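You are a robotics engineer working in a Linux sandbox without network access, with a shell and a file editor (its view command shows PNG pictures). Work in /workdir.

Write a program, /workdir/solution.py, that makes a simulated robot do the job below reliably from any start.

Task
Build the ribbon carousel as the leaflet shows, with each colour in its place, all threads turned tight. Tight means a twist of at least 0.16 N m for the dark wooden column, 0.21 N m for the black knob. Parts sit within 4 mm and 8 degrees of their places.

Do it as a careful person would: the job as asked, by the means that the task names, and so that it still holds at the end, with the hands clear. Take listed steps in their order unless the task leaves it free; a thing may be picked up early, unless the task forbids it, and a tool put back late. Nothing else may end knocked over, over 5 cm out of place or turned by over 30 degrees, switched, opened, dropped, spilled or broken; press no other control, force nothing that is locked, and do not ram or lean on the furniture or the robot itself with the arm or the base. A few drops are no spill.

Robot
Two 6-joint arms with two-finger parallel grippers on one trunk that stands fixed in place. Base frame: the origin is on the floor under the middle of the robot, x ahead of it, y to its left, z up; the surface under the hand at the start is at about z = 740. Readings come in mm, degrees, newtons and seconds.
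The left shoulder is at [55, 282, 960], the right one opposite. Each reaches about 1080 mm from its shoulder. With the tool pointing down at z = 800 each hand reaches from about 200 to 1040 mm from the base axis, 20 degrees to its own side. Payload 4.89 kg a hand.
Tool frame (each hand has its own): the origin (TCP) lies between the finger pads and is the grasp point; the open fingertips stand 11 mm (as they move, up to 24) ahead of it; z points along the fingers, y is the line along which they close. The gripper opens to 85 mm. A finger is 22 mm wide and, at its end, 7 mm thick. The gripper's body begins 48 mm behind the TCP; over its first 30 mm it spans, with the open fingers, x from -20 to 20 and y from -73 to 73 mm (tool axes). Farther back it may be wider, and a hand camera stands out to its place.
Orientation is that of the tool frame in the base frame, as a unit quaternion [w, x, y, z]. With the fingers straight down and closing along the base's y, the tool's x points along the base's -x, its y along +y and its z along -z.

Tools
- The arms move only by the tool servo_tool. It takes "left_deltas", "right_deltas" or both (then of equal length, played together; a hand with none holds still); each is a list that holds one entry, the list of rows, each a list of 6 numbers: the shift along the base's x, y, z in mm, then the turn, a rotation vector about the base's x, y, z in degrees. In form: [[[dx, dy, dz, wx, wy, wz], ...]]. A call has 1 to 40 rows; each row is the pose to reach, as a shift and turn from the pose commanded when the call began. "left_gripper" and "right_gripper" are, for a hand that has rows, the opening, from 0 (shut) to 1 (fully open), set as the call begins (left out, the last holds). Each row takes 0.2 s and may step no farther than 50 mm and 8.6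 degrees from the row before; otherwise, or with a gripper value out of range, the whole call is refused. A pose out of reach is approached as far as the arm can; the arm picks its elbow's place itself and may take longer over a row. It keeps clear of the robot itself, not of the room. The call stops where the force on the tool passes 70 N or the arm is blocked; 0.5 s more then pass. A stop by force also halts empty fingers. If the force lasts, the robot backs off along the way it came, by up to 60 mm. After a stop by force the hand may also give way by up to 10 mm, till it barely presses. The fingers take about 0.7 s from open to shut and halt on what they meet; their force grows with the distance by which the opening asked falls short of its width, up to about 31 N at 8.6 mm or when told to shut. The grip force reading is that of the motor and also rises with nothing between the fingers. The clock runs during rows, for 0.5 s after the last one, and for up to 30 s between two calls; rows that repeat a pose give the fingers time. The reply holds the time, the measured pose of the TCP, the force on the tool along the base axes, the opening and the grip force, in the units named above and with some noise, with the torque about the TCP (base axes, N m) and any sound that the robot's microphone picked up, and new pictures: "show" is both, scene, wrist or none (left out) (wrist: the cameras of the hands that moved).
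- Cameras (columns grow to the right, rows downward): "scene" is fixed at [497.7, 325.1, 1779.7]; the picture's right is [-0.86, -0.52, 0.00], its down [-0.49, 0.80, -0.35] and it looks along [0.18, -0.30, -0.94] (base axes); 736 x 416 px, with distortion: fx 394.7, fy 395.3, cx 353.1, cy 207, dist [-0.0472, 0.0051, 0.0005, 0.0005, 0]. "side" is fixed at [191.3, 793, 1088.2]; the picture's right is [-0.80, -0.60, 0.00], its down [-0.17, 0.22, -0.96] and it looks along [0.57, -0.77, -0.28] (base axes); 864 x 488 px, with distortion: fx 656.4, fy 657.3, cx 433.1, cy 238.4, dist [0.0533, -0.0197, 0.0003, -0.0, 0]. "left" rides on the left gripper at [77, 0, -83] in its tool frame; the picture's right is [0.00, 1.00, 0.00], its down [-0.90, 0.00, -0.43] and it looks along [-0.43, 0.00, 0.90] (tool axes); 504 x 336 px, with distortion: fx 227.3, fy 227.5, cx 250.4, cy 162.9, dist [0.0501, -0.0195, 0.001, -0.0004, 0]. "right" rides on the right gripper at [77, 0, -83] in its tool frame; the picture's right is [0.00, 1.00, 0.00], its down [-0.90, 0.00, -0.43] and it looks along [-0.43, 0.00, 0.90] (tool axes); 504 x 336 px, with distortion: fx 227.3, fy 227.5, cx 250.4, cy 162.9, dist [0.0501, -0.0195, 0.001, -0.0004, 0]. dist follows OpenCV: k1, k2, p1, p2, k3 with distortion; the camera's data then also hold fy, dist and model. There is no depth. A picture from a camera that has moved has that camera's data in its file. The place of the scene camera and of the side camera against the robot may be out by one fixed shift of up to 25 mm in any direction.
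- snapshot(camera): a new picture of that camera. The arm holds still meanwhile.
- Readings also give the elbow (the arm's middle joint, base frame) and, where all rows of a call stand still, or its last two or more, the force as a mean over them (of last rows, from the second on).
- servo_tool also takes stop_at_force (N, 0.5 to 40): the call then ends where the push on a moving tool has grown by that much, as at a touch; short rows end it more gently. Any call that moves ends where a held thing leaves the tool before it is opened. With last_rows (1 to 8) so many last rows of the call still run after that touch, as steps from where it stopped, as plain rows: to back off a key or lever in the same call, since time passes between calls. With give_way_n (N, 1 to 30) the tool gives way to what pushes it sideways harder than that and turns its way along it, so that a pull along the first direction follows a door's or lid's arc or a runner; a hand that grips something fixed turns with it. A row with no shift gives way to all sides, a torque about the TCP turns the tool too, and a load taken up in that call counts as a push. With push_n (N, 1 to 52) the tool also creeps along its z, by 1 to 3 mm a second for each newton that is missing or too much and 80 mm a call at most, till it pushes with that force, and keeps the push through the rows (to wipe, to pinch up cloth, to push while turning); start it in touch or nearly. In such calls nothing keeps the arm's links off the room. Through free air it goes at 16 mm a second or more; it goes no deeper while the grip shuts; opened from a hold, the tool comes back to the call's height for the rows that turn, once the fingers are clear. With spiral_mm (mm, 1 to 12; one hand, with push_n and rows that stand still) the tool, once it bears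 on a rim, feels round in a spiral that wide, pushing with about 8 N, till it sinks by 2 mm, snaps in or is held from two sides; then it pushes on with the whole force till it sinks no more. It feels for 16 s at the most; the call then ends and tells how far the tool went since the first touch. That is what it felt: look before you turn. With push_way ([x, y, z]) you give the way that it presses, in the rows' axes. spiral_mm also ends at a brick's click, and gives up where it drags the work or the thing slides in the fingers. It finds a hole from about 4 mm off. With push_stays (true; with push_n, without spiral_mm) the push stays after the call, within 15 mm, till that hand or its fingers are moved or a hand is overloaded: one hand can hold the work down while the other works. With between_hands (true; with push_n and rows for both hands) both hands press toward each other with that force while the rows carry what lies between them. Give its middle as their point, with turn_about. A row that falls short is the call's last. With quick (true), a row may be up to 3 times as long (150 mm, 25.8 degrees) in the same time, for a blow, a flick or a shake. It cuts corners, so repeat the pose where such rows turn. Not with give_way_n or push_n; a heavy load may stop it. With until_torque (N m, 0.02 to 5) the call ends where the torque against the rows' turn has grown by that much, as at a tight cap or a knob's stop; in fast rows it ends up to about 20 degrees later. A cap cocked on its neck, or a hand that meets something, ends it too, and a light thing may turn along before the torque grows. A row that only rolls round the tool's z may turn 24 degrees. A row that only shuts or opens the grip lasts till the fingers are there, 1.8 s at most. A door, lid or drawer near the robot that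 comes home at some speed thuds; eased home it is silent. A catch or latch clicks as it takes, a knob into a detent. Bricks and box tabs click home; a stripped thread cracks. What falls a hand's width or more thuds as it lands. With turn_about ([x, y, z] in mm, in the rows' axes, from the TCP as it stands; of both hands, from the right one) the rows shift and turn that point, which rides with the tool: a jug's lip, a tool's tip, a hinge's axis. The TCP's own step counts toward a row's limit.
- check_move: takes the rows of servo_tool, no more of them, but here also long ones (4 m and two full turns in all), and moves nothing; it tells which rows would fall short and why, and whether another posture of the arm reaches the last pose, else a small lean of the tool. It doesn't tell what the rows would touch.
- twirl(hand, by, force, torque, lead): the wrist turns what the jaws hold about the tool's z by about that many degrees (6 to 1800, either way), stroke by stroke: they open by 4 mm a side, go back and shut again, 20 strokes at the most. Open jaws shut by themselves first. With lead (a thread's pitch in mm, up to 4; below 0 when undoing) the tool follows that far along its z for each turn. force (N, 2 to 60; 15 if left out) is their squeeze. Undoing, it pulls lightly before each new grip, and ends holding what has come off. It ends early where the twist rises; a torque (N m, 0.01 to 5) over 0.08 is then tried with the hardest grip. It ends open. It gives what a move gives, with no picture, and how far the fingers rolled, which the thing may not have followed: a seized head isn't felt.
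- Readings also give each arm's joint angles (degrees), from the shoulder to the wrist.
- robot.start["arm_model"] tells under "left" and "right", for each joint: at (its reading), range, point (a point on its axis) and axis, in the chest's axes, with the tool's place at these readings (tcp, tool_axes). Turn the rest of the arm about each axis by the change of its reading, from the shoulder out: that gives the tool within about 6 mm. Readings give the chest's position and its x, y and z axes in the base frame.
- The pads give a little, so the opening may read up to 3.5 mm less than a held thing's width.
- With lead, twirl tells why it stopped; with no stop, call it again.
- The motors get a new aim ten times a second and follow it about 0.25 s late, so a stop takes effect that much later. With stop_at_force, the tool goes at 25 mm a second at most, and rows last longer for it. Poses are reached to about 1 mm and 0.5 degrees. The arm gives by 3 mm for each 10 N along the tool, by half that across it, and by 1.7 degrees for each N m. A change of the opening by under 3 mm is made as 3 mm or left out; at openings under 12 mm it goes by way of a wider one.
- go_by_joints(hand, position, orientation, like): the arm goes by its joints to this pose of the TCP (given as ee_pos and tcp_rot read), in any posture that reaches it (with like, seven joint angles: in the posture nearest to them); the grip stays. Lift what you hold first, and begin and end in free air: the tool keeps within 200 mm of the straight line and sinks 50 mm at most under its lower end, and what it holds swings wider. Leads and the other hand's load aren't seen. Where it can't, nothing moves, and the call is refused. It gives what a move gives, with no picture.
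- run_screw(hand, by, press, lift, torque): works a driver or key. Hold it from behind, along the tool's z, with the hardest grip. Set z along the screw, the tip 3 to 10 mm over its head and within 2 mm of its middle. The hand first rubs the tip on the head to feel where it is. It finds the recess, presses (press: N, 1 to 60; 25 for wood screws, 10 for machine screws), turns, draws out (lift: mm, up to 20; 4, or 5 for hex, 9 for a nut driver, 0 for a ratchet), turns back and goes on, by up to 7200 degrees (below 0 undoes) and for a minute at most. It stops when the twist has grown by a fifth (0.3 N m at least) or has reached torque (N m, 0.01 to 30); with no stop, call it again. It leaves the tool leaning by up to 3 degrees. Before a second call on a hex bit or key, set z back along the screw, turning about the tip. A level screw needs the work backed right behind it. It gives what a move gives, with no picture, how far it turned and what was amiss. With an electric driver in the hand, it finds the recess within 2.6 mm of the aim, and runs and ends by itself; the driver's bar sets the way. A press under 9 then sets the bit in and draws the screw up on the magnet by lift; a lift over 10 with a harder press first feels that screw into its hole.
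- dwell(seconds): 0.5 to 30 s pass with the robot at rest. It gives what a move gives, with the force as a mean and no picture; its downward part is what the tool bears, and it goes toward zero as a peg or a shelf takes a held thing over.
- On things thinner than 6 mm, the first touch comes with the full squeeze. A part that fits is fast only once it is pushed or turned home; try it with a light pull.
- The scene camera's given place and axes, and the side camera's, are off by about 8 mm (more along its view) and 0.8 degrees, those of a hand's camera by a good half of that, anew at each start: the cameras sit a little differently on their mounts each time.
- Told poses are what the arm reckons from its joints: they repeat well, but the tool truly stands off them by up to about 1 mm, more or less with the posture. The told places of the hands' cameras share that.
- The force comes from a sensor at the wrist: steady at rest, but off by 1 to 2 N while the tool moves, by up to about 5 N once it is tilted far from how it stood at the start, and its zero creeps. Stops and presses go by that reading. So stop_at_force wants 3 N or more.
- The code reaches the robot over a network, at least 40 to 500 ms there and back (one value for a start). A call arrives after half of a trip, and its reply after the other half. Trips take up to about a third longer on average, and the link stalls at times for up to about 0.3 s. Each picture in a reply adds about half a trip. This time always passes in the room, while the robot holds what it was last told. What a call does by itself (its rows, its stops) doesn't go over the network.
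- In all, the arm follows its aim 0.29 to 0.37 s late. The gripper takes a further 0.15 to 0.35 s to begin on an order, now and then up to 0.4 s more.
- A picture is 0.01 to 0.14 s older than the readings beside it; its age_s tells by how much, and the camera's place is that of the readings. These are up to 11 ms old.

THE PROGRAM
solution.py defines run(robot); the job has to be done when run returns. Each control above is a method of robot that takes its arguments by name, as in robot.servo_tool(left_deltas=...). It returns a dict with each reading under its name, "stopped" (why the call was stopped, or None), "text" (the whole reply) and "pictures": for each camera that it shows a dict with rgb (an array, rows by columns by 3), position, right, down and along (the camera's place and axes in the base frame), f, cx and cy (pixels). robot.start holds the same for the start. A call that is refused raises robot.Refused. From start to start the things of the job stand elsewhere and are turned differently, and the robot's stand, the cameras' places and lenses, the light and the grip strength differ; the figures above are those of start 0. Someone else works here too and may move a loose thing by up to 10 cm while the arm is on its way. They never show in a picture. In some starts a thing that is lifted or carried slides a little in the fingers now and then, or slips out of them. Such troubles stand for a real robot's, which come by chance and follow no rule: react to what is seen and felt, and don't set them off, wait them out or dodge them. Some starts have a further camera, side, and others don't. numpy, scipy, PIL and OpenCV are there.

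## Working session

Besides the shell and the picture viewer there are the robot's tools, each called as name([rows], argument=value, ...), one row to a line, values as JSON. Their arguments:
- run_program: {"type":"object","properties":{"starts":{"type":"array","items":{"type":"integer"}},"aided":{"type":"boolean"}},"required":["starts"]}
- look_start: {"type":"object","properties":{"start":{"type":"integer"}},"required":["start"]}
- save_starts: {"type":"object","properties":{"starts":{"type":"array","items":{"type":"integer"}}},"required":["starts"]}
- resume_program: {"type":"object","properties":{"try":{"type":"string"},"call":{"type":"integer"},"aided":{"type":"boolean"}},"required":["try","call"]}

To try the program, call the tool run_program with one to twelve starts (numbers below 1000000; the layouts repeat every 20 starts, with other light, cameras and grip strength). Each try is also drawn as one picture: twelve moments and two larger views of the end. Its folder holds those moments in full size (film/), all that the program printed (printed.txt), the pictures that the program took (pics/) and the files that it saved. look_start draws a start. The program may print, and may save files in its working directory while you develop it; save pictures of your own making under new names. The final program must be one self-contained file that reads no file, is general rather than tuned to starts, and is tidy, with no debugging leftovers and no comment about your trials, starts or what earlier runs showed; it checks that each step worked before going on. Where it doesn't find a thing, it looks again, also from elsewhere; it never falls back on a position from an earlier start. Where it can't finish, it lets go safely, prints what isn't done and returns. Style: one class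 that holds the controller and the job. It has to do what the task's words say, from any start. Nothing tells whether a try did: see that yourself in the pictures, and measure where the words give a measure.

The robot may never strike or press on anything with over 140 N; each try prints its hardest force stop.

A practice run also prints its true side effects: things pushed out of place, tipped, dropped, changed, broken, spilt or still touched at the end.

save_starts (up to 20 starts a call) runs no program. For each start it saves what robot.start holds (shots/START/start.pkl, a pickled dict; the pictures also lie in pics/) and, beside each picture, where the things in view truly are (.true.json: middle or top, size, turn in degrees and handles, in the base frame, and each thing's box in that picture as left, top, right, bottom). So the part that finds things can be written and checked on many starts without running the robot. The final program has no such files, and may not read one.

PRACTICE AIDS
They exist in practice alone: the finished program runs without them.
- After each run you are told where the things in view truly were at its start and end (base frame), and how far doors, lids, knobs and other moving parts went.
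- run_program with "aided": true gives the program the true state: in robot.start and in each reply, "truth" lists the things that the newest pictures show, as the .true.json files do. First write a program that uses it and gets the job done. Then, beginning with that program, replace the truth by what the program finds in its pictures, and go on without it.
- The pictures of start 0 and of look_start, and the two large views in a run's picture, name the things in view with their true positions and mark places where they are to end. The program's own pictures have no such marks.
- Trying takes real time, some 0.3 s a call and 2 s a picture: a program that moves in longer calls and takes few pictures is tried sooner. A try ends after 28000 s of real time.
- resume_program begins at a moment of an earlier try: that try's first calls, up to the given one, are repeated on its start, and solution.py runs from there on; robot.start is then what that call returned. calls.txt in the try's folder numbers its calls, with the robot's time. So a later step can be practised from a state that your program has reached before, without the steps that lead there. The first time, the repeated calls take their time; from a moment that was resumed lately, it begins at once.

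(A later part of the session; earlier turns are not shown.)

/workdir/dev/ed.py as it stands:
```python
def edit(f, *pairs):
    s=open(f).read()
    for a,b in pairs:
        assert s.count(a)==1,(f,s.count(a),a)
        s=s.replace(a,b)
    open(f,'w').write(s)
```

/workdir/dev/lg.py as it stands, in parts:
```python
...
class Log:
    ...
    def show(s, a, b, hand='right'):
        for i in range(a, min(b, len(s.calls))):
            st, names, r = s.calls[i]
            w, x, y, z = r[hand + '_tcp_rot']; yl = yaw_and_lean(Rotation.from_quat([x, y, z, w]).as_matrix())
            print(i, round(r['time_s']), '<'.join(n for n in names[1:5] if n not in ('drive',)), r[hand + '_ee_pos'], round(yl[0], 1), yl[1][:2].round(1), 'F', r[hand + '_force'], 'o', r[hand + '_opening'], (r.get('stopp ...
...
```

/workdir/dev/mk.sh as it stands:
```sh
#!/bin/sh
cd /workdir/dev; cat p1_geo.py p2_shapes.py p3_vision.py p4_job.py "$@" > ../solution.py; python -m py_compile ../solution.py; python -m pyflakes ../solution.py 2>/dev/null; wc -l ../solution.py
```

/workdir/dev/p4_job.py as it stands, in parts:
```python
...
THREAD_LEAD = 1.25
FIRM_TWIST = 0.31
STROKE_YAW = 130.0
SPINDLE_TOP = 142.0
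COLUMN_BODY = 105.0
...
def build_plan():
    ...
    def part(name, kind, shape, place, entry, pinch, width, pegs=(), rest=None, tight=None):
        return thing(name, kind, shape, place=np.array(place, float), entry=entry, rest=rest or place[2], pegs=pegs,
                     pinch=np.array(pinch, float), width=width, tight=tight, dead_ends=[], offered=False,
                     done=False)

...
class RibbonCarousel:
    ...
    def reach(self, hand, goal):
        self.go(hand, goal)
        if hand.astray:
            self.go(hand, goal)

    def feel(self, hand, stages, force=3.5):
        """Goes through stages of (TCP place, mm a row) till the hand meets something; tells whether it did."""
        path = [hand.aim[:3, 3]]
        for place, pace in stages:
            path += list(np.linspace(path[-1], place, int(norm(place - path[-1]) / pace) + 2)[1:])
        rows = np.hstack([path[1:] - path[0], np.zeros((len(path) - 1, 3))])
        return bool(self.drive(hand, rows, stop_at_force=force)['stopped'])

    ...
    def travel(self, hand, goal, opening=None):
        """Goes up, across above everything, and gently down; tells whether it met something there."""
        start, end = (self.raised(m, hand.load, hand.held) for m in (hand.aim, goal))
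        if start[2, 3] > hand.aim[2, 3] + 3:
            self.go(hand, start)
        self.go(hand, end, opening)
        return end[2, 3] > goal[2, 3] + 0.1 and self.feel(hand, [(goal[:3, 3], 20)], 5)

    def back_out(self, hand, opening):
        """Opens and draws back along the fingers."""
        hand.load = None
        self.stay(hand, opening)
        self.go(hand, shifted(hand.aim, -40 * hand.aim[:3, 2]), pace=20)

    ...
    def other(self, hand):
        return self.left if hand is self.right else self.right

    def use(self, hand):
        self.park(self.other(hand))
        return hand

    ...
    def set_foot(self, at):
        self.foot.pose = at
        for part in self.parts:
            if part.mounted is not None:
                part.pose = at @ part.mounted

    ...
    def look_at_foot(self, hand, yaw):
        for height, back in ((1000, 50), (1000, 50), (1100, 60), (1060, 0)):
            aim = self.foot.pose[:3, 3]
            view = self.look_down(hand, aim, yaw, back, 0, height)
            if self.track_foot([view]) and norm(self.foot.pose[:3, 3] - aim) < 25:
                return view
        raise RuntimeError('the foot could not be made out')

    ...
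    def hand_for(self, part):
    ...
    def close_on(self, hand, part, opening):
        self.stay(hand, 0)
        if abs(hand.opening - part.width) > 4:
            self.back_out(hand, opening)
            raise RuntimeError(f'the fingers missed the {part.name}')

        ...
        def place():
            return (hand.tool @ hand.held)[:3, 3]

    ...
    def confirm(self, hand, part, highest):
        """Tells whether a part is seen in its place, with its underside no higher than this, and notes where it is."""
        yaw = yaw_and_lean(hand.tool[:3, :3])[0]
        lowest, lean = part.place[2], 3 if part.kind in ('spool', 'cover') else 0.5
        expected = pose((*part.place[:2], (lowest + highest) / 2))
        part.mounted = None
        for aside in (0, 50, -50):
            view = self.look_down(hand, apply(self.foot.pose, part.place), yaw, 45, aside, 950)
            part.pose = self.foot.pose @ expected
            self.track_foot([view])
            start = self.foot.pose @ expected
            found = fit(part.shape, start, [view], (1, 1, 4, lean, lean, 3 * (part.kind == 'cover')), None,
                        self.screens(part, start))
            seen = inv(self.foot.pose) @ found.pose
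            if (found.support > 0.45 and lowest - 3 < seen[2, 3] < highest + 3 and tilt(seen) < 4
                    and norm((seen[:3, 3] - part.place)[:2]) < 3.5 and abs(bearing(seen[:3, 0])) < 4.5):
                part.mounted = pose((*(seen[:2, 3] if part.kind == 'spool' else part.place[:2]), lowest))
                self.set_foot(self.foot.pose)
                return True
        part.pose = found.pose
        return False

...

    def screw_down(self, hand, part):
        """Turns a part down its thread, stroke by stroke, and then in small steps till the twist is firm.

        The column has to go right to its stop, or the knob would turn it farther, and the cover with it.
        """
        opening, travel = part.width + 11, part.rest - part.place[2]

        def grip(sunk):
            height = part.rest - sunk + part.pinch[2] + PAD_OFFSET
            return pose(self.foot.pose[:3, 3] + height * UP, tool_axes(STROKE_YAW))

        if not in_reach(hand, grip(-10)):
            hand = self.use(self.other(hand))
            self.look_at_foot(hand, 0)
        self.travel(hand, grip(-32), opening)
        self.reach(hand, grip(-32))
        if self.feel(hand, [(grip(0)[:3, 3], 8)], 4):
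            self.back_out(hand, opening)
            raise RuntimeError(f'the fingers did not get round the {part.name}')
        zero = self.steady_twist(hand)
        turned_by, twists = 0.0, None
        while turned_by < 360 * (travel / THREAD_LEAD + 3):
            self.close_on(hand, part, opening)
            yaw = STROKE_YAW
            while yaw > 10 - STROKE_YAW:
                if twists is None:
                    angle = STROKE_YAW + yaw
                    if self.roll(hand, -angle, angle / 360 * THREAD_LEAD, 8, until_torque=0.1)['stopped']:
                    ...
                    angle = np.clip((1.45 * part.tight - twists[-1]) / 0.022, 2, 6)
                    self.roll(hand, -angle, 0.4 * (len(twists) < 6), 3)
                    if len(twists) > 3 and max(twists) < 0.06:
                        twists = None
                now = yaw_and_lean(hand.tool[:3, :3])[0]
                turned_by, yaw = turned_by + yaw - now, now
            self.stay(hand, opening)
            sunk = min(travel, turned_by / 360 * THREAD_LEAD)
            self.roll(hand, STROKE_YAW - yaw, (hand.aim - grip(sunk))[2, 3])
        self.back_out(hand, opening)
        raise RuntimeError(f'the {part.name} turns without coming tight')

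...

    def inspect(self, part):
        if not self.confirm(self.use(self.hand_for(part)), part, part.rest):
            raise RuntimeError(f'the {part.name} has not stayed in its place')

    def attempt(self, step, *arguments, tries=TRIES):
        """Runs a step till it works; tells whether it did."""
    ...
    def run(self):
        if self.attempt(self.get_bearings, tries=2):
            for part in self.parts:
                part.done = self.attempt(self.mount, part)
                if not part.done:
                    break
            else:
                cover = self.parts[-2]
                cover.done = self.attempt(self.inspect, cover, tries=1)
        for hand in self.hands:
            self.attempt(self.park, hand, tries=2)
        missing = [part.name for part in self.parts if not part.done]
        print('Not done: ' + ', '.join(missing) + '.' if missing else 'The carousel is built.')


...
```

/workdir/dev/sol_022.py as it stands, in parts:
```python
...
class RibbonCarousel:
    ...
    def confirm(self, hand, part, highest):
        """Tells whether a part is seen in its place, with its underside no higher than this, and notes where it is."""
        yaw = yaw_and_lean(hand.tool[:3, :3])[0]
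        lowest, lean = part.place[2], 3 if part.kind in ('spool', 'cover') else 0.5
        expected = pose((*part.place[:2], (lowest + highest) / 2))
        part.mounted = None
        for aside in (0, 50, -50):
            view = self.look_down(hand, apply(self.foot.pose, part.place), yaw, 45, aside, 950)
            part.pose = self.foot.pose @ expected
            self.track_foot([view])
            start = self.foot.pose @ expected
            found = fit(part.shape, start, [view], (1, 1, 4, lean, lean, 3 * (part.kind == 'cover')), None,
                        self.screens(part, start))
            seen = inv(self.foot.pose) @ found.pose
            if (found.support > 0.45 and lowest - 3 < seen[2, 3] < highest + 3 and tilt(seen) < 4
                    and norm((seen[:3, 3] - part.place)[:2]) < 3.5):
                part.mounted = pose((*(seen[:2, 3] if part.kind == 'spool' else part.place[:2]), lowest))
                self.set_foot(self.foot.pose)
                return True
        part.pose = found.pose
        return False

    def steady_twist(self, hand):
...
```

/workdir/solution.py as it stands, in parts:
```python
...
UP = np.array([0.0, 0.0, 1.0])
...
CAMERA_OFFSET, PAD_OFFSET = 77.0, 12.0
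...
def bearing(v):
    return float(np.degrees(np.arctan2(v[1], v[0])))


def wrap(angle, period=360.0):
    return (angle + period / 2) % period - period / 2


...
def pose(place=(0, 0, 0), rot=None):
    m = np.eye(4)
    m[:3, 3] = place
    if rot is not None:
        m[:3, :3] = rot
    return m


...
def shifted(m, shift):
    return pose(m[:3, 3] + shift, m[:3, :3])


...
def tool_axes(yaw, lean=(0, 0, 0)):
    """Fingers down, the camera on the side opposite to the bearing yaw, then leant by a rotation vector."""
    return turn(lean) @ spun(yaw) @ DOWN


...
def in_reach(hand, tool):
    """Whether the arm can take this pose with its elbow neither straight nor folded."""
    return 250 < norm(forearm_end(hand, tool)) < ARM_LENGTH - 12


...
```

```bash
cd /workdir/dev; cp p4_job.py p4_job.bak025; cat ed.py; python - <<'EOF'
from ed import edit
edit('p4_job.py',
('''FIRM_TWIST = 0.31
''','''FIRM_TWIST = 0.31
MOST_TURN_BACK = 10.0
'''),
('''width=width, tight=tight, dead_ends=[], offered=False,
                     done=False)''','''width=width, tight=tight, dead_ends=[], askew=[],
                     offered=False, done=False)'''),
('''        part.mounted = None
        for aside''','''        part.mounted, part.askew = None, []
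        for aside'''),
('''                    and norm((seen[:3, 3] - part.place)[:2]) < 3.5 and abs(bearing(seen[:3, 0])) < 4.5):
                part.mounted = pose((*(seen[:2, 3] if part.kind == 'spool' else part.place[:2]), lowest))
                self.set_foot(self.foot.pose)
                return True
''','''                    and norm((seen[:3, 3] - part.place)[:2]) < 3.5):
                part.askew.append(bearing(seen[:3, 0]))
                if abs(part.askew[-1]) < 3.5:
                    part.mounted = pose((*(seen[:2, 3] if part.kind == 'spool' else part.place[:2]), lowest))
                    self.set_foot(self.foot.pose)
                    return True
'''),
('''    def screw_down(self, hand, part):
''','''    def thread_grip(self, part, height, yaw=STROKE_YAW):
        """The hand's pose round a part on the foot's axis whose underside is at this height."""
        return pose(self.foot.pose[:3, 3] + (height + part.pinch[2] + PAD_OFFSET) * UP, tool_axes(yaw))

    def straddle(self, hand, part, height, yaw, opening):
        """Brings open fingers round such a part, those of the other hand if need be, and tells whose."""
        if not in_reach(hand, self.thread_grip(part, part.rest + 10)):
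            hand = self.use(self.other(hand))
            self.look_at_foot(hand, 0)
        grip = self.thread_grip(part, height, yaw)
        self.travel(hand, shifted(grip, 32 * UP), opening)
        self.reach(hand, shifted(grip, 32 * UP))
        if self.feel(hand, [(grip[:3, 3], 8)], 4):
            self.back_out(hand, opening)
            raise RuntimeError(f'the fingers did not get round the {part.name}')
        return hand

    def screw_down(self, hand, part):
'''),
('''        opening, travel = part.width + 11, part.rest - part.place[2]

        def grip(sunk):
            height = part.rest - sunk + part.pinch[2] + PAD_OFFSET
            return pose(self.foot.pose[:3, 3] + height * UP, tool_axes(STROKE_YAW))

        if not in_reach(hand, grip(-10)):
            hand = self.use(self.other(hand))
            self.look_at_foot(hand, 0)
        self.travel(hand, grip(-32), opening)
        self.reach(hand, grip(-32))
        if self.feel(hand, [(grip(0)[:3, 3], 8)], 4):
            self.back_out(hand, opening)
            raise RuntimeError(f'the fingers did not get round the {part.name}')
        zero''','''        opening, travel = part.width + 11, part.rest - part.place[2]
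        hand = self.straddle(hand, part, part.rest, STROKE_YAW, opening)
        zero'''),
('''(hand.aim - grip(sunk))[2, 3])''','''(hand.aim - self.thread_grip(part, part.rest - sunk))[2, 3])'''),
('''    def inspect(self, part):
        if not self.confirm(self.use(self.hand_for(part)), part, part.rest):
            raise RuntimeError(f'the {part.name} has not stayed in its place')
''','''    def true_up(self, cover, knob):
        """Checks the clamped cover. If it has turned with the knob, the two are turned back together.

        The column, which yields before the knob does, stays tight over that small angle.
        """
        hand, opening, spare = self.use(self.hand_for(knob)), knob.width + 11, MOST_TURN_BACK
        while not self.confirm(hand, cover, cover.rest):
            if len(cover.askew) < 2 or spare < 2:
                raise RuntimeError('the cover has not stayed in its place')
            angle = np.clip(-np.median(cover.askew), -spare, spare)
            spare -= abs(angle)
            hand = self.straddle(hand, knob, knob.place[2], 0, opening)
            self.close_on(hand, knob, opening)
            self.roll(hand, angle, 0, 2)
            self.back_out(hand, opening)
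'''),
('''                cover = self.parts[-2]
                cover.done = self.attempt(self.inspect, cover, tries=1)
''','''                cover, knob = self.parts[-2:]
                cover.done = self.attempt(self.true_up, cover, knob, tries=1)
'''))
EOF
cat > p9_tw.py <<'EOF'

_Dev = Dev
class Dev(_Dev):
    def screw_down(s, hand, part):
        global FIRM_TWIST
        FIRM_TWIST = 0.19 if part.kind == 'column' else 0.31
        super().screw_down(hand, part)
    def true_up(s, *a):
        s.stage = 'true'; super().true_up(*a)
    def roll(s, hand, angle, *a, **k):
        r = super().roll(hand, angle, *a, **k)
        if s.stage == 'true': print('back %.1f T %.2f' % (angle, hand.twist))
        return r
    def confirm(s, hand, part, highest):
        r = super().confirm(hand, part, highest)
        if s.stage == 'true':
            t = {t['name']: t for t in s.truth}; y = lambda n: t.get(n, {}).get('yaw', np.nan); f = y('carousel foot')
            print(r, np.round(part.askew, 1), 'true cov %.0f col %.0f k-c %.0f' % (wrap(y('three-armed cover') - f, 120), wrap(y('dark wooden column') - f), wrap(y('black knob') - y('dark wooden column'))))
        return r
EOF
sh mk.sh p9_dev.py p9_tw.py; cd ..
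```

```text
def edit(f, *pairs):
    s=open(f).read()
    for a,b in pairs:
        assert s.count(a)==1,(f,s.count(a),a)
        s=s.replace(a,b)
    open(f,'w').write(s)
1495 ../solution.py
```

run_program(starts=[81,83,91,94,98,156,171,84], aided=true)

```text
start 81: the program ran to its end; ended at 1117 s after 586 calls; force stops 0; side effects: none; picture: runs/031_start81/film.png
truly, at the start (base frame, mm): carousel foot middle [702.0, -9.0, 758.0], turned -135.0 degrees; wooden spindle middle [592.0, -378.0, 807.0], turned -91.0 degrees; wooden spindle middle [667.0, -379.0, 807.0], turned -91.0 degrees; wooden spindle middle [742.0, -380.0, 807.0], turned -91.0 degrees; purple ribbon spool middle [533.0, 214.0, 766.0], turned 129.0 degrees; yellow ribbon spool middle [658.0, 328.0, 765.0], turned -1.0 degrees; red ribbon spool middle [707.0, 238.0, 761.0], turned -92.0 degrees; teal ribbon spool middle [576.0, 400.0, 760.0], turned -120.0 degrees; pink ribbon spool middle [657.0, 401.0, 756.0], turned -106.0 degrees; blue ribbon spool middle [733.0, 349.0, 761.0], turned 148.0 degrees; orange ribbon spool middle [788.0, 246.0, 760.0], turned -113.0 degrees; green ribbon spool middle [637.0, 240.0, 756.0], turned 163.0 degrees; three-armed cover middle [803.0, -256.0, 760.0], turned -91.0 degrees; dark wooden column middle [653.0, -299.0, 808.0], turned -91.0 degrees; black knob middle [564.0, -194.0, 758.0], turned -178.0 degrees; ribbon spool board middle [710.0, 320.0, 743.0], turned -92.0 degrees
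truly, at the end (base frame, mm): carousel foot middle [702.0, -9.0, 758.0], turned -135.0 degrees; wooden spindle middle [649.0, -20.0, 821.0], turned -102.0 degrees; wooden spindle middle [737.0, -50.0, 821.0], turned -101.0 degrees; wooden spindle middle [719.0, 42.0, 821.0], turned -101.0 degrees; purple ribbon spool middle [739.0, -48.0, 798.0], turned 116.0 degrees; yellow ribbon spool middle [737.0, -50.0, 838.0], turned -1.0 degrees; red ribbon spool middle [716.0, 42.0, 792.0], turned -47.0 degrees; teal ribbon spool middle [719.0, 43.0, 821.0], turned -76.0 degrees; pink ribbon spool middle [720.0, 42.0, 845.0], turned -77.0 degrees; blue ribbon spool middle [650.0, -22.0, 792.0], turned 147.0 degrees; orange ribbon spool middle [649.0, -21.0, 821.0], turned -113.0 degrees; green ribbon spool middle [648.0, -19.0, 845.0], turned 168.0 degrees; three-armed cover middle [707.0, 3.0, 869.0], turned -23.0 degrees; dark wooden column middle [702.0, -9.0, 823.0], turned -91.0 degrees; black knob middle [702.0, -9.0, 886.0], turned 160.0 degrees; closet door middle [577.0, -716.0, 1056.0], slid to 880.0 (shut 0.0, open 880.0)
truly, parts that move: closet door slides from 0 (shut) to 880 (open) mm: 880 at the start, 880 to 880 on the way, 880 at the end
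False [-6.9] true cov -8 col 44 k-c -109
Trouble: the cover has not stayed in its place.
Not done: cover.

start 83: the program ran to its end; ended at 1473 s after 697 calls; force stops 0; side effects: none; picture: runs/031_start83/film.png
truly, at the start (base frame, mm): carousel foot middle [602.0, 80.0, 758.0], turned -32.0 degrees; wooden spindle middle [535.0, -355.0, 807.0], turned -90.0 degrees; wooden spindle middle [610.0, -355.0, 807.0], turned -90.0 degrees; wooden spindle middle [685.0, -355.0, 807.0], turned -90.0 degrees; purple ribbon spool middle [550.0, 364.0, 767.0], turned -89.0 degrees; yellow ribbon spool middle [692.0, 431.0, 765.0], turned 88.0 degrees; red ribbon spool middle [754.0, 301.0, 761.0], turned -74.0 degrees; teal ribbon spool middle [548.0, 446.0, 760.0], turned -89.0 degrees; pink ribbon spool middle [625.0, 468.0, 756.0], turned 90.0 degrees; blue ribbon spool middle [671.0, 321.0, 761.0], turned 151.0 degrees; orange ribbon spool middle [763.0, 381.0, 760.0], turned 180.0 degrees; green ribbon spool middle [538.0, 266.0, 756.0], turned 62.0 degrees; three-armed cover middle [744.0, -230.0, 760.0], turned -90.0 degrees; dark wooden column middle [595.0, -275.0, 808.0], turned -90.0 degrees; black knob middle [539.0, -127.0, 755.0], turned -165.0 degrees; ribbon spool board middle [655.0, 366.0, 743.0], turned -89.0 degrees
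truly, at the end (base frame, mm): carousel foot middle [602.0, 80.0, 758.0], turned -32.0 degrees; wooden spindle middle [548.0, 87.0, 821.0], turned -89.0 degrees; wooden spindle middle [623.0, 30.0, 821.0], turned -88.0 degrees; wooden spindle middle [634.0, 123.0, 821.0], turned -67.0 degrees; purple ribbon spool middle [633.0, 124.0, 798.0], turned -75.0 degrees; yellow ribbon spool middle [635.0, 123.0, 838.0], turned 101.0 degrees; red ribbon spool middle [548.0, 84.0, 792.0], turned -92.0 degrees; teal ribbon spool middle [548.0, 86.0, 821.0], turned -91.0 degrees; pink ribbon spool middle [549.0, 88.0, 845.0], turned 87.0 degrees; blue ribbon spool middle [625.0, 32.0, 792.0], turned 133.0 degrees; orange ribbon spool middle [623.0, 30.0, 821.0], turned 146.0 degrees; green ribbon spool middle [622.0, 30.0, 845.0], turned 44.0 degrees; three-armed cover middle [606.0, 67.0, 869.0], turned -162.0 degrees; dark wooden column middle [602.0, 80.0, 823.0], turned -92.0 degrees; black knob middle [602.0, 80.0, 886.0], turned 66.0 degrees; closet door middle [527.0, -666.0, 1056.0], slid to 880.0 (shut 0.0, open 880.0)
truly, parts that move: closet door slides from 0 (shut) to 880 (open) mm: 880 at the start, 880 to 880 on the way, 880 at the end
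Trouble: the black knob left the fingers.
Trouble: the black knob left the fingers.
Trouble: the right hand did not get where it should.
False [] true cov -10 col -60 k-c 158
Trouble: the cover has not stayed in its place.
Not done: cover.

start 91: the program ran to its end; ended at 1340 s after 603 calls; force stops 0; side effects: none; picture: runs/031_start91/film.png
truly, at the start (base frame, mm): carousel foot middle [678.0, 82.0, 758.0], turned -110.0 degrees; wooden spindle middle [585.0, -305.0, 807.0], turned -90.0 degrees; wooden spindle middle [660.0, -305.0, 807.0], turned -90.0 degrees; wooden spindle middle [735.0, -305.0, 807.0], turned -90.0 degrees; purple ribbon spool middle [565.0, 328.0, 767.0], turned -39.0 degrees; yellow ribbon spool middle [745.0, 511.0, 765.0], turned 28.0 degrees; red ribbon spool middle [664.0, 335.0, 761.0], turned -168.0 degrees; teal ribbon spool middle [572.0, 531.0, 760.0], turned 7.0 degrees; pink ribbon spool middle [803.0, 345.0, 756.0], turned 52.0 degrees; blue ribbon spool middle [716.0, 418.0, 761.0], turned -141.0 degrees; orange ribbon spool middle [788.0, 433.0, 760.0], turned 179.0 degrees; green ribbon spool middle [654.0, 532.0, 756.0], turned 31.0 degrees; three-armed cover middle [794.0, -180.0, 760.0], turned -90.0 degrees; dark wooden column middle [645.0, -225.0, 808.0], turned -90.0 degrees; black knob middle [576.0, -64.0, 755.0], turned -167.0 degrees; ribbon spool board middle [701.0, 418.0, 743.0], turned -92.0 degrees
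truly, at the end (base frame, mm): carousel foot middle [678.0, 82.0, 758.0], turned -110.0 degrees; wooden spindle middle [674.0, 136.0, 821.0], turned -77.0 degrees; wooden spindle middle [634.0, 52.0, 821.0], turned -99.0 degrees; wooden spindle middle [727.0, 59.0, 821.0], turned -100.0 degrees; purple ribbon spool middle [728.0, 60.0, 798.0], turned -46.0 degrees; yellow ribbon spool middle [726.0, 58.0, 838.0], turned 23.0 degrees; red ribbon spool middle [671.0, 136.0, 792.0], turned 159.0 degrees; teal ribbon spool middle [674.0, 136.0, 821.0], turned -28.0 degrees; pink ribbon spool middle [676.0, 135.0, 845.0], turned 17.0 degrees; blue ribbon spool middle [636.0, 50.0, 792.0], turned -130.0 degrees; orange ribbon spool middle [634.0, 51.0, 821.0], turned -172.0 degrees; green ribbon spool middle [633.0, 53.0, 845.0], turned 25.0 degrees; three-armed cover middle [678.0, 96.0, 869.0], turned -1.0 degrees; dark wooden column middle [678.0, 82.0, 823.0], turned -96.0 degrees; black knob middle [678.0, 82.0, 886.0], turned 115.0 degrees; closet door middle [577.0, -616.0, 1056.0], slid to 880.0 (shut 0.0, open 880.0)
truly, parts that move: closet door slides from 0 (shut) to 880 (open) mm: 880 at the start, 880 to 880 on the way, 880 at the end
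False [] true cov -11 col 14 k-c -149
Trouble: the cover has not stayed in its place.
Not done: cover.

start 94: the program ran to its end; ended at 1172 s after 598 calls; force stops 0; side effects: none; picture: runs/031_start94/film.png
truly, at the start (base frame, mm): carousel foot middle [601.0, 81.0, 758.0], turned -41.0 degrees; wooden spindle middle [539.0, -279.0, 807.0], turned -91.0 degrees; wooden spindle middle [614.0, -281.0, 807.0], turned -91.0 degrees; wooden spindle middle [689.0, -283.0, 807.0], turned -91.0 degrees; purple ribbon spool middle [491.0, 457.0, 767.0], turned 20.0 degrees; yellow ribbon spool middle [742.0, 338.0, 765.0], turned 77.0 degrees; red ribbon spool middle [655.0, 333.0, 761.0], turned -90.0 degrees; teal ribbon spool middle [719.0, 548.0, 759.0], turned -96.0 degrees; pink ribbon spool middle [621.0, 486.0, 756.0], turned -54.0 degrees; blue ribbon spool middle [655.0, 415.0, 761.0], turned -90.0 degrees; orange ribbon spool middle [727.0, 473.0, 760.0], turned -147.0 degrees; green ribbon spool middle [534.0, 285.0, 755.0], turned 115.0 degrees; three-armed cover middle [751.0, -159.0, 760.0], turned -91.0 degrees; dark wooden column middle [601.0, -201.0, 808.0], turned -91.0 degrees; black knob middle [628.0, -102.0, 758.0], turned -5.0 degrees; ribbon spool board middle [655.0, 415.0, 743.0], turned -90.0 degrees
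truly, at the end (base frame, mm): carousel foot middle [601.0, 81.0, 758.0], turned -42.0 degrees; wooden spindle middle [550.0, 97.0, 822.0], turned -98.0 degrees; wooden spindle middle [613.0, 28.0, 821.0], turned -75.0 degrees; wooden spindle middle [640.0, 117.0, 822.0], turned -98.0 degrees; purple ribbon spool middle [639.0, 119.0, 798.0], turned 21.0 degrees; yellow ribbon spool middle [641.0, 116.0, 838.0], turned 80.0 degrees; red ribbon spool middle [549.0, 93.0, 792.0], turned -93.0 degrees; teal ribbon spool middle [549.0, 97.0, 821.0], turned -124.0 degrees; pink ribbon spool middle [550.0, 98.0, 845.0], turned -51.0 degrees; blue ribbon spool middle [615.0, 29.0, 792.0], turned -132.0 degrees; orange ribbon spool middle [613.0, 28.0, 821.0], turned -163.0 degrees; green ribbon spool middle [611.0, 28.0, 845.0], turned 86.0 degrees; three-armed cover middle [612.0, 89.0, 869.0], turned -53.0 degrees; dark wooden column middle [601.0, 81.0, 823.0], turned -87.0 degrees; black knob middle [601.0, 81.0, 886.0], turned -19.0 degrees; closet door middle [527.0, -616.0, 1056.0], slid to 880.0 (shut 0.0, open 880.0)
truly, parts that move: closet door slides from 0 (shut) to 880 (open) mm: 880 at the start, 880 to 880 on the way, 880 at the end
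Trouble: the black knob has moved.
False [] true cov -11 col -45 k-c 68
Trouble: the cover has not stayed in its place.
Not done: cover.

start 98: the program ran to its end; ended at 1254 s after 598 calls; force stops 0; side effects: none; picture: runs/031_start98/film.png
truly, at the start (base frame, mm): carousel foot middle [699.0, 93.0, 758.0], turned -110.0 degrees; wooden spindle middle [539.0, -298.0, 807.0], turned -93.0 degrees; wooden spindle middle [614.0, -301.0, 807.0], turned -93.0 degrees; wooden spindle middle [688.0, -305.0, 807.0], turned -93.0 degrees; purple ribbon spool middle [539.0, 460.0, 767.0], turned 2.0 degrees; yellow ribbon spool middle [711.0, 489.0, 765.0], turned 87.0 degrees; red ribbon spool middle [723.0, 325.0, 761.0], turned 3.0 degrees; teal ribbon spool middle [555.0, 526.0, 760.0], turned -92.0 degrees; pink ribbon spool middle [625.0, 527.0, 756.0], turned -160.0 degrees; blue ribbon spool middle [638.0, 420.0, 761.0], turned 69.0 degrees; orange ribbon spool middle [753.0, 416.0, 760.0], turned 136.0 degrees; green ribbon spool middle [565.0, 286.0, 755.0], turned 69.0 degrees; three-armed cover middle [753.0, -183.0, 760.0], turned -93.0 degrees; dark wooden column middle [603.0, -221.0, 808.0], turned -93.0 degrees; black knob middle [489.0, -343.0, 752.0], turned 124.0 degrees; ribbon spool board middle [667.0, 416.0, 743.0], turned -92.0 degrees
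truly, at the end (base frame, mm): carousel foot middle [699.0, 93.0, 758.0], turned -110.0 degrees; wooden spindle middle [747.0, 68.0, 823.0], turned -99.0 degrees; wooden spindle middle [655.0, 63.0, 822.0], turned -98.0 degrees; wooden spindle middle [696.0, 146.0, 822.0], turned -100.0 degrees; purple ribbon spool middle [749.0, 71.0, 798.0], turned -32.0 degrees; yellow ribbon spool middle [746.0, 67.0, 838.0], turned 77.0 degrees; red ribbon spool middle [692.0, 146.0, 792.0], turned -32.0 degrees; teal ribbon spool middle [695.0, 146.0, 821.0], turned -141.0 degrees; pink ribbon spool middle [698.0, 146.0, 845.0], turned -172.0 degrees; blue ribbon spool middle [657.0, 60.0, 792.0], turned 82.0 degrees; orange ribbon spool middle [655.0, 62.0, 821.0], turned 148.0 degrees; green ribbon spool middle [653.0, 64.0, 845.0], turned 73.0 degrees; three-armed cover middle [700.0, 106.0, 869.0], turned -3.0 degrees; dark wooden column middle [699.0, 93.0, 823.0], turned -92.0 degrees; black knob middle [699.0, 93.0, 886.0], turned 96.0 degrees; closet door middle [527.0, -616.0, 1056.0], slid to 880.0 (shut 0.0, open 880.0)
truly, parts that move: closet door slides from 0 (shut) to 880 (open) mm: 880 at the start, 880 to 880 on the way, 880 at the end
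Trouble: the yellow spool has moved.
False [] true cov -13 col 18 k-c -172
Trouble: the cover has not stayed in its place.
Not done: cover.

start 156: the program ran to its end; ended at 1160 s after 597 calls; force stops 0; side effects: none; picture: runs/031_start156/film.png
truly, at the start (base frame, mm): carousel foot middle [773.0, -17.0, 758.0], turned -155.0 degrees; wooden spindle middle [664.0, -394.0, 807.0], turned -85.0 degrees; wooden spindle middle [739.0, -387.0, 807.0], turned -85.0 degrees; wooden spindle middle [814.0, -380.0, 807.0], turned -85.0 degrees; purple ribbon spool middle [582.0, 204.0, 766.0], turned -114.0 degrees; yellow ribbon spool middle [827.0, 404.0, 765.0], turned -175.0 degrees; red ribbon spool middle [755.0, 233.0, 761.0], turned -90.0 degrees; teal ribbon spool middle [582.0, 381.0, 759.0], turned 94.0 degrees; pink ribbon spool middle [697.0, 308.0, 756.0], turned -83.0 degrees; blue ribbon spool middle [823.0, 309.0, 761.0], turned 86.0 degrees; orange ribbon spool middle [848.0, 229.0, 760.0], turned 36.0 degrees; green ribbon spool middle [682.0, 183.0, 755.0], turned 14.0 degrees; three-armed cover middle [861.0, -251.0, 760.0], turned -85.0 degrees; dark wooden column middle [717.0, -309.0, 808.0], turned -85.0 degrees; black knob middle [757.0, -181.0, 758.0], turned -131.0 degrees; ribbon spool board middle [755.0, 315.0, 743.0], turned -90.0 degrees
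truly, at the end (base frame, mm): carousel foot middle [773.0, -17.0, 758.0], turned -156.0 degrees; wooden spindle middle [795.0, -67.0, 821.0], turned -100.0 degrees; wooden spindle middle [804.0, 27.0, 821.0], turned -76.0 degrees; wooden spindle middle [719.0, -12.0, 821.0], turned -79.0 degrees; purple ribbon spool middle [794.0, -67.0, 797.0], turned -162.0 degrees; yellow ribbon spool middle [795.0, -66.0, 837.0], turned 150.0 degrees; red ribbon spool middle [805.0, 27.0, 791.0], turned -78.0 degrees; teal ribbon spool middle [804.0, 27.0, 820.0], turned 118.0 degrees; pink ribbon spool middle [805.0, 26.0, 844.0], turned -69.0 degrees; blue ribbon spool middle [720.0, -12.0, 791.0], turned 76.0 degrees; orange ribbon spool middle [720.0, -12.0, 820.0], turned 31.0 degrees; green ribbon spool middle [720.0, -11.0, 844.0], turned 9.0 degrees; three-armed cover middle [781.0, -6.0, 869.0], turned -36.0 degrees; dark wooden column middle [773.0, -17.0, 823.0], turned -80.0 degrees; black knob middle [773.0, -17.0, 886.0], turned -138.0 degrees; closet door middle [627.0, -716.0, 1056.0], slid to 880.0 (shut 0.0, open 880.0)
truly, parts that move: closet door slides from 0 (shut) to 880 (open) mm: 880 at the start, 880 to 880 on the way, 880 at the end
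Trouble: the blue spool has moved.
False [-7.6 -7.7 -7.6] true cov -7 col 69 k-c -58
back 7.6 T -0.24
True [-0.7] true cov 0 col 76 k-c -58
The carousel is built.

start 171: the program ran to its end; ended at 1215 s after 605 calls; force stops 0; side effects: none; picture: runs/031_start171/film.png
truly, at the start (base frame, mm): carousel foot middle [678.0, 82.0, 758.0], turned -110.0 degrees; wooden spindle middle [585.0, -305.0, 807.0], turned -90.0 degrees; wooden spindle middle [660.0, -305.0, 807.0], turned -90.0 degrees; wooden spindle middle [735.0, -305.0, 807.0], turned -90.0 degrees; purple ribbon spool middle [565.0, 328.0, 767.0], turned -39.0 degrees; yellow ribbon spool middle [745.0, 511.0, 765.0], turned 28.0 degrees; red ribbon spool middle [664.0, 335.0, 761.0], turned -168.0 degrees; teal ribbon spool middle [572.0, 531.0, 760.0], turned 7.0 degrees; pink ribbon spool middle [803.0, 345.0, 756.0], turned 52.0 degrees; blue ribbon spool middle [716.0, 418.0, 761.0], turned -141.0 degrees; orange ribbon spool middle [788.0, 433.0, 760.0], turned 179.0 degrees; green ribbon spool middle [654.0, 532.0, 756.0], turned 31.0 degrees; three-armed cover middle [794.0, -180.0, 760.0], turned -90.0 degrees; dark wooden column middle [645.0, -225.0, 808.0], turned -90.0 degrees; black knob middle [576.0, -64.0, 755.0], turned -167.0 degrees; ribbon spool board middle [701.0, 418.0, 743.0], turned -92.0 degrees
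truly, at the end (base frame, mm): carousel foot middle [677.0, 82.0, 758.0], turned -110.0 degrees; wooden spindle middle [633.0, 51.0, 821.0], turned -99.0 degrees; wooden spindle middle [671.0, 136.0, 821.0], turned -77.0 degrees; wooden spindle middle [726.0, 60.0, 821.0], turned -99.0 degrees; purple ribbon spool middle [727.0, 62.0, 798.0], turned -46.0 degrees; yellow ribbon spool middle [725.0, 60.0, 838.0], turned 22.0 degrees; red ribbon spool middle [670.0, 136.0, 792.0], turned 160.0 degrees; teal ribbon spool middle [671.0, 136.0, 821.0], turned -43.0 degrees; pink ribbon spool middle [672.0, 136.0, 844.0], turned 16.0 degrees; blue ribbon spool middle [635.0, 50.0, 792.0], turned -144.0 degrees; orange ribbon spool middle [634.0, 51.0, 821.0], turned -171.0 degrees; green ribbon spool middle [632.0, 52.0, 845.0], turned 25.0 degrees; three-armed cover middle [676.0, 96.0, 869.0], turned 1.0 degrees; dark wooden column middle [677.0, 82.0, 823.0], turned -96.0 degrees; black knob middle [677.0, 82.0, 886.0], turned 119.0 degrees; closet door middle [577.0, -616.0, 1056.0], slid to 880.0 (shut 0.0, open 880.0)
truly, parts that move: closet door slides from 0 (shut) to 880 (open) mm: 880 at the start, 880 to 880 on the way, 880 at the end
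False [-6.8] true cov -9 col 14 k-c -145
Trouble: the cover has not stayed in its place.
Not done: cover.

start 84: the program ran to its end; ended at 1334 s after 592 calls; force stops 0; side effects: none; picture: runs/031_start84/film.png
truly, at the start (base frame, mm): carousel foot middle [651.0, 14.0, 758.0], turned 34.0 degrees; wooden spindle middle [587.0, -342.0, 807.0], turned -91.0 degrees; wooden spindle middle [662.0, -343.0, 807.0], turned -91.0 degrees; wooden spindle middle [737.0, -344.0, 807.0], turned -91.0 degrees; purple ribbon spool middle [623.0, 272.0, 767.0], turned -22.0 degrees; yellow ribbon spool middle [807.0, 422.0, 765.0], turned -13.0 degrees; red ribbon spool middle [701.0, 289.0, 761.0], turned -88.0 degrees; teal ribbon spool middle [574.0, 481.0, 760.0], turned 72.0 degrees; pink ribbon spool middle [657.0, 462.0, 756.0], turned 137.0 degrees; blue ribbon spool middle [698.0, 371.0, 761.0], turned -88.0 degrees; orange ribbon spool middle [769.0, 349.0, 760.0], turned -179.0 degrees; green ribbon spool middle [529.0, 312.0, 755.0], turned 98.0 degrees; three-armed cover middle [798.0, -220.0, 760.0], turned -91.0 degrees; dark wooden column middle [649.0, -262.0, 808.0], turned -91.0 degrees; black knob middle [798.0, -321.0, 758.0], turned 129.0 degrees; ribbon spool board middle [698.0, 371.0, 743.0], turned -88.0 degrees
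truly, at the end (base frame, mm): carousel foot middle [651.0, 14.0, 758.0], turned 33.0 degrees; wooden spindle middle [705.0, 13.0, 821.0], turned -90.0 degrees; wooden spindle middle [626.0, 62.0, 822.0], turned -112.0 degrees; wooden spindle middle [622.0, -31.0, 821.0], turned -68.0 degrees; purple ribbon spool middle [624.0, 61.0, 798.0], turned -33.0 degrees; yellow ribbon spool middle [627.0, 63.0, 838.0], turned -26.0 degrees; red ribbon spool middle [625.0, -33.0, 792.0], turned -54.0 degrees; teal ribbon spool middle [623.0, -31.0, 821.0], turned 105.0 degrees; pink ribbon spool middle [621.0, -30.0, 845.0], turned 153.0 degrees; blue ribbon spool middle [705.0, 15.0, 792.0], turned -83.0 degrees; orange ribbon spool middle [705.0, 13.0, 821.0], turned -176.0 degrees; green ribbon spool middle [705.0, 11.0, 845.0], turned 100.0 degrees; three-armed cover middle [646.0, 28.0, 869.0], turned 22.0 degrees; dark wooden column middle [651.0, 14.0, 823.0], turned -87.0 degrees; black knob middle [651.0, 14.0, 886.0], turned 117.0 degrees; closet door middle [577.0, -666.0, 1056.0], slid to 880.0 (shut 0.0, open 880.0)
truly, parts that move: closet door slides from 0 (shut) to 880 (open) mm: 880 at the start, 880 to 880 on the way, 880 at the end
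Trouble: the blue spool has moved.
False [] true cov -11 col -120 k-c -156
Trouble: the cover has not stayed in its place.
Not done: cover.
```

```bash
cd /workdir; cp dev/sol_025.py solution.py; cd dev; for s in 81 83 91 94 98 171 84; do echo "== $s"; grep "true: confirm" ../runs/031_start$s/events.txt | cut -c1-150; done; grep -n "black knob" ../runs/031_start83/events.txt | grep -v twist | cut -c1-190
```

```text
== 81
1113 c585 true: confirm False [1.02 0.26 0.11] tilt 0.22 (np.float64(0.3), 0) foot [np.float64(0.86), np.float64(0.86), np.float64(0.68)] [702.31  -8.
1113 c585 true: confirm False [ 0.72 -0.65 -1.04] tilt 3.24 (np.float64(0.4), 0) foot [np.float64(0.86), np.float64(0.86), np.float64(0.68)] [702.31  
1113 c585 true: confirm False [ 0.35 -0.77  1.22] tilt 1.53 (np.float64(0.62), 0) foot [np.float64(0.86), np.float64(0.86), np.float64(0.68)] [702.31 
== 83
1469 c696 true: confirm False [ 0.57  0.11 -1.66] tilt 2.13 (np.float64(0.25), 0) foot [np.float64(0.92), np.float64(0.92), np.float64(0.9)] [601.23  
1469 c696 true: confirm False [ 0.53 -0.08  0.54] tilt 2.61 (np.float64(0.23), 0) foot [np.float64(0.92), np.float64(0.92), np.float64(0.9)] [601.23  
1469 c696 true: confirm False [ 0.23 -0.42 -0.76] tilt 0.99 (np.float64(0.22), 0) foot [np.float64(0.92), np.float64(0.92), np.float64(0.9)] [601.23  
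== 91
1335 c602 true: confirm False [-0.68 -0.42 -1.05] tilt 2.04 (np.float64(0.32), 0) foot [np.float64(0.87), np.float64(0.83), np.float64(0.68)] [678.96 
1335 c602 true: confirm False [-0.85 -0.62 -0.55] tilt 2.21 (np.float64(0.24), 0) foot [np.float64(0.87), np.float64(0.83), np.float64(0.68)] [678.96 
1335 c602 true: confirm False [-0.53 -0.39 -0.64] tilt 0.9 (np.float64(0.25), 0) foot [np.float64(0.87), np.float64(0.83), np.float64(0.68)] [678.96  
== 94
1168 c597 true: confirm False [ 0.47  0.25 -2.09] tilt 1.41 (np.float64(0.22), 0) foot [np.float64(0.89), np.float64(0.95), np.float64(0.88)] [599.63 
1168 c597 true: confirm False [ 0.46 -0.22  0.63] tilt 1.39 (np.float64(0.22), 0) foot [np.float64(0.89), np.float64(0.95), np.float64(0.88)] [599.63 
1168 c597 true: confirm False [ 0.18 -0.83 -0.9 ] tilt 1.86 (np.float64(0.23), 0) foot [np.float64(0.89), np.float64(0.95), np.float64(0.88)] [599.63 
== 98
1250 c597 true: confirm False [-0.92 -0.63  2.49] tilt 0.32 (np.float64(0.25), 0) foot [np.float64(0.88), np.float64(0.91), np.float64(0.79)] [700.79 
1250 c597 true: confirm False [-1.06 -0.82 -0.91] tilt 0.26 (np.float64(0.27), 0) foot [np.float64(0.88), np.float64(0.91), np.float64(0.79)] [700.79 
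1250 c597 true: confirm False [-0.13 -0.31 -0.77] tilt 0.82 (np.float64(0.24), 0) foot [np.float64(0.88), np.float64(0.91), np.float64(0.79)] [700.79 
== 171
1212 c604 true: confirm False [ 1.26  0.59 -0.5 ] tilt 2.55 (np.float64(0.27), 0) foot [np.float64(0.88), np.float64(0.81), np.float64(0.65)] [676.94 
1212 c604 true: confirm False [ 0.83 -0.22 -0.04] tilt 4.06 (np.float64(0.38), 0) foot [np.float64(0.88), np.float64(0.81), np.float64(0.65)] [676.94 
1212 c604 true: confirm False [ 0.77 -0.11  0.11] tilt 2.07 (np.float64(0.49), 0) foot [np.float64(0.88), np.float64(0.81), np.float64(0.65)] [676.94 
== 84
1331 c591 true: confirm False [-0.16  0.11 -0.6 ] tilt 1.01 (np.float64(0.2), 0) foot [np.float64(0.91), np.float64(0.86), np.float64(0.89)] [650.85  
1331 c591 true: confirm False [ 0.13 -0.31 -0.28] tilt 0.79 (np.float64(0.19), 0) foot [np.float64(0.91), np.float64(0.86), np.float64(0.89)] [650.85 
1331 c591 true: confirm False [-0.3   0.29 -3.11] tilt 2.52 (np.float64(0.23), 0) foot [np.float64(0.91), np.float64(0.86), np.float64(0.89)] [650.85 
71: 950 c453 black knob: begin
72: 959 c459 black knob: take yaw/lean -0.0 [ 0. -0.  0.] pitch 0.0 open 47.5 at [ 539.51 -126.54  740.9 ] tilt 0.0
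73: 995 c473 black knob: set_down [ 594.68 -275.4   747.52] [-0.  0.  1.]
74:1003 c478 black knob: take yaw/lean -0.0 [ 0. -0.  0.] pitch 0.0 open 47.5 at [ 595.74 -281.33  745.66] tilt 0.0
75:1023 c487 black knob: NOTE heard thud
76:1023 c487 black knob: TROUBLE the black knob left the fingers
77:1023 c487 black knob: begin
78:1042 c497 black knob: take yaw/lean -84.73 [0.18 0.02 0.  ] pitch 90.0 open 47.5 at [ 619.99 -301.43  762.57] tilt 90.18
79:1079 c511 black knob: set_down [515.12 -56.01 756.26] [ 0.94 -0.34  0.  ]
80:1089 c518 black knob: take yaw/lean -20.51 [19.09 51.03  0.  ] pitch 35.0 open 47.5 at [513.48 -60.53 755.27] tilt 89.49
81:1110 c526 black knob: TROUBLE the black knob left the fingers
82:1110 c526 black knob: begin
83:1112 c527 black knob: TROUBLE the right hand did not get where it should
84:1112 c527 black knob: begin
85:1133 c540 black knob: take yaw/lean 44.47 [ 0.07 -0.07  0.  ] pitch 90.0 open 47.5 at [485.92 -48.55 756.01] tilt 89.9
86:1170 c554 black knob: set_down [515.46 -56.13 755.92] [ 0.94 -0.34  0.  ]
87:1180 c561 black knob: take yaw/lean -20.66 [19.02 50.42  0.  ] pitch 35.0 open 47.5 at [516.56 -53.67 755.84] tilt 88.89
88:1220 c576 black knob: set_down [ 595.5  -275.44  746.19] [-0.  0.  1.]
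89:1227 c581 black knob: take yaw/lean 0.0 [0. 0. 0.] pitch 0.0 open 47.5 at [ 594.09 -275.23  745.82] tilt 0.0
90:1253 c594 black knob: tip dark wooden column [-0.22 -0.46] (np.float64(0.74), 0)
91:1262 c599 black knob: lower True  off [-0.04 -0.77 -0.4 ] tilt 0.26 yaw -1.95
92:1268 c603 black knob: confirm True [-0.25 -0.32  4.43] tilt 0.01 (np.float64(0.78), 0) foot [np.float64(0.94)] [601.32  79.99] 57.84
105:1461 c690 black knob: confirm True [-0.36 -0.23 -1.27] tilt 0.01 (np.float64(0.84), 0) foot [np.float64(0.91)] [601.27  80.24] 57.79
```

```bash
cd /workdir/dev; grep -n "^def fit" -A75 p3_vision.py
```

```text
168:def fit(shape, start, views, slack, frame=None, others=(), reaches=(7, 4, 2.5, 2), calibrate=False):
169-    """Moves a shape till its edges lie on those in the views.
170-
171-    slack gives how far it may be expected to shift (mm) and turn (degrees) along the axes of frame.
172-    With calibrate, the camera's seat on the hand is corrected as well.
173-    """
174-    frame = shifted(start, start[:3, 2] * shape.height / 2) if frame is None else frame
175-    spread = np.r_[slack, (4, 4, 4, 0.7, 0.7, 0.7) if calibrate else np.zeros(6)]
176-    loose = spread > 0
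177-    cameras = [view.camera for view in views]
178-
179-    def state(scaled):
180-        values = np.zeros(12)
181-        values[loose] = scaled * spread[loose]
182-        return frame @ nudge(values[:6]) @ inv(frame) @ start, nudge(values[6:])
183-
184-    def misses(scaled):
185-        at, seat = state(scaled)
186-        return [((project(view, apply(at, points), camera @ seat) - goals) * ways).sum(1)
187-                for view, camera, (points, ways, goals, _) in zip(views, cameras, marks)]
188-
189-    def errors(scaled):
190-        return np.r_[np.concatenate(misses(scaled)) * weights, scaled]
191-
192-    scaled = np.zeros(loose.sum())
193-    for reach in reaches:
194-        at, seat = state(scaled)
195-        marks = []
196-        for view, camera in zip(views, cameras):
197-            view.camera = camera @ seat
198-            points, ways, paints = outline(view, shape, at, list(others))
199-            pixels = project(view, apply(at, points))
200-            offsets, clarity = find_edges(view, pixels, ways, paints, reach)
201-            marks.append((points, ways, pixels + ways * offsets[:, None], clarity))
202-        clarity = np.concatenate([mark[3] for mark in marks])
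203-        for tolerance in (reach, reach / 2, reach / 4):
204-            weights = np.sqrt(clarity) / (1 + (np.concatenate(misses(scaled)) / tolerance) ** 2) / max(1, reach / 2.5)
205-            now = errors(scaled)
206-            slopes = np.stack([(errors(scaled + 1e-3 * e) - now) / 1e-3 for e in np.eye(len(scaled))], 1)
207-            scaled = scaled - np.linalg.lstsq(slopes, now, rcond=None)[0]
208-    at, seat = state(scaled)
209-    for view, camera in zip(views, cameras):
210-        view.camera = camera @ seat
211-    agree = [np.minimum(mark[3] / 0.35, 1) * (np.abs(miss) < 1.2) for mark, miss in zip(marks, misses(scaled))]
212-    return Record(pose=at, seat=seat, support=sum(a.sum() for a in agree) / (len(clarity) + 5),
213-                  supports=[a.sum() / (len(a) + 5) for a in agree])
214-
215-
216-def rod_slide(view, shape, at):
217-    """How far a held rod has slid up along its axis, as far as both its shaded top and its tip tell so."""
218-    near_side = unit(apply(inv(at), view.camera[:3, 3]) * (1, 1, 0)) * (shape.radius - 1)
219-    readings = [0.0]
220-    for end, outward, half, least in ((shape.height * UP - near_side, 1, 3, 0.23), (near_side, -1, 8, 0.15)):
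221-        slides = np.arange(-24 - half / 2, 24.1 + half / 2, 0.5) * outward
222-        tones = sample(view.tones, project(view, apply(at, end + np.outer(slides, UP))))
223-        change = tones[2 * half:] - tones[:-2 * half]
224-        steps = change[:, 0] / (tones[2 * half:, 0] + 0.2) if outward > 0 else norm(change, axis=1)
225-        peaks = np.flatnonzero((steps[:-1] > least) & (steps[:-1] >= steps[1:]))
226-        readings.append(slides[half + peaks[0]] if len(peaks) else 0.0)
227-    return np.median(readings)
228-
229-
230-def stud_contrast(view, at):
231-    """How much the place where a lying column's stud should be differs from what lies on both sides of it."""
232-    side = unit(np.cross(at[:3, 2], view.camera[:3, 3] - at[:3, 3]))
233-    axis = apply(at, np.outer(np.arange(112, 123, 2), UP))
234-    tones = sample(view.tones, project(view, axis[:, None] + np.outer((-8, 8, -2, 0, 2), side)))
235-    return np.median(norm(tones[:, 2:, None] - tones[:, None, :2], axis=3).min(2).max(1))
236-
237-
238-def bore_shows(view, shape, at):
239-    """Whether there is a dark hole in the middle of a thing's upper face."""
240-    face = np.vstack([circle(radius, shape.height) for radius in (0, 2, 4, 6, 8)])
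241-    brightness = sample(view.hsv[2], project(view, apply(at, face)))
242-    return brightness.min() < 0.5 * np.percentile(brightness, 80)
```

```bash
cd /workdir/dev; python - <<'EOF'
from lg import *
L=Log('031_start83')
L.show(482,490); print(); L.show(522,530)
for c in (487,526,527): print(c, {k:v for k,v in L.calls[c][2].items() if k in('stopped','heard','right_finger_force')})
EOF
```

```text
482 1014 go<reach<take<fetch [596.0, -281.0, 812.7] -0.1 [ 0. -0.] F [-0.1, -1.1, 2.1] o 47.2 
483 1016 feel<take<fetch<mount [595.5, -281.5, 775.0] -0.1 [ 0. -0.] F [-0.2, -0.4, 1.7] o 47.2 
484 1017 stay<look<take<fetch [595.5, -281.5, 775.2] -0.1 [ 0. -0.] F [-0.3, -0.3, 1.8] o 47.2 
485 1020 stay<close_on<take<fetch [595.5, -281.5, 775.1] -0.1 [ 0. -0.] F [-0.3, -0.4, 1.9] o 30.8 
486 1021 go<take<fetch<mount [595.8, -281.4, 805.3] -0.1 [ 0. -0.] F [-0.4, -0.4, 1.7] o 30.8 
487 1023 go<travel<look_from<look_down [595.0, -281.6, 932.1] -0.2 [ 0. -0.] F [-0.2, -0.7, 1.6] o 0.0 stopped in row 3 (right hand): the held thing left
488 1024 go<travel<look_from<look_down [627.1, -336.7, 926.1] -0.1 [0.  0.1] F [0.1, -0.9, 1.8] o 85.2 
489 1025 stay<look<look_from<look_down [627.0, -336.3, 926.3] -0.1 [-0.1 -0.1] F [0.2, -0.7, 1.9] o 85.2 

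522 1102 go<reach<take<stand_up [571.8, -82.4, 789.7] -20.0 [18.3 50.9] F [0.2, -0.9, 1.7] o 47.2 
523 1105 feel<take<stand_up<fetch [539.9, -69.7, 764.8] -20.0 [18.3 50.9] F [0.0, -1.0, 1.8] o 47.2 
524 1106 stay<look<take<stand_up [540.0, -69.9, 764.9] -20.0 [18.3 50.9] F [-0.1, -0.8, 2.0] o 47.2 
525 1108 stay<close_on<take<stand_up [540.0, -69.9, 764.8] -20.0 [18.3 50.9] F [0.1, -0.8, 2.1] o 31.2 
526 1110 go<take<stand_up<fetch [540.0, -69.8, 797.1] -20.0 [18.3 51. ] F [-0.4, -0.8, 6.8] o 0.0 stopped in row 3 (right hand): the held thing left
527 1112 go<travel<look_from<look_down [539.7, -70.0, 893.1] -20.0 [18.3 50.7] F [0.7, -0.6, 2.0] o 0.0 stopped in row 3 (right hand): the held thing left
528 1113 go<travel<look_from<look_down [539.6, -69.9, 925.6] -20.0 [18.2 50.9] F [0.6, -0.7, 1.9] o 0.0 
529 1116 go<travel<look_from<look_down [556.7, -119.3, 927.5] 0.1 [0.1 0.1] F [-0.4, -1.3, 2.6] o 84.8 
487 {'stopped': 'stopped in row 3 (right hand): the held thing left the tool; the commanded pose is now the measured one', 'right_finger_force': 21.7, 'heard': 'thud'}
526 {'stopped': 'stopped in row 3 (right hand): the held thing left the tool; the commanded pose is now the measured one', 'right_finger_force': 17.0}
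527 {'stopped': 'stopped in row 3 (right hand): the held thing left the tool; the commanded pose is now the measured one', 'right_finger_force': 19.3}
```

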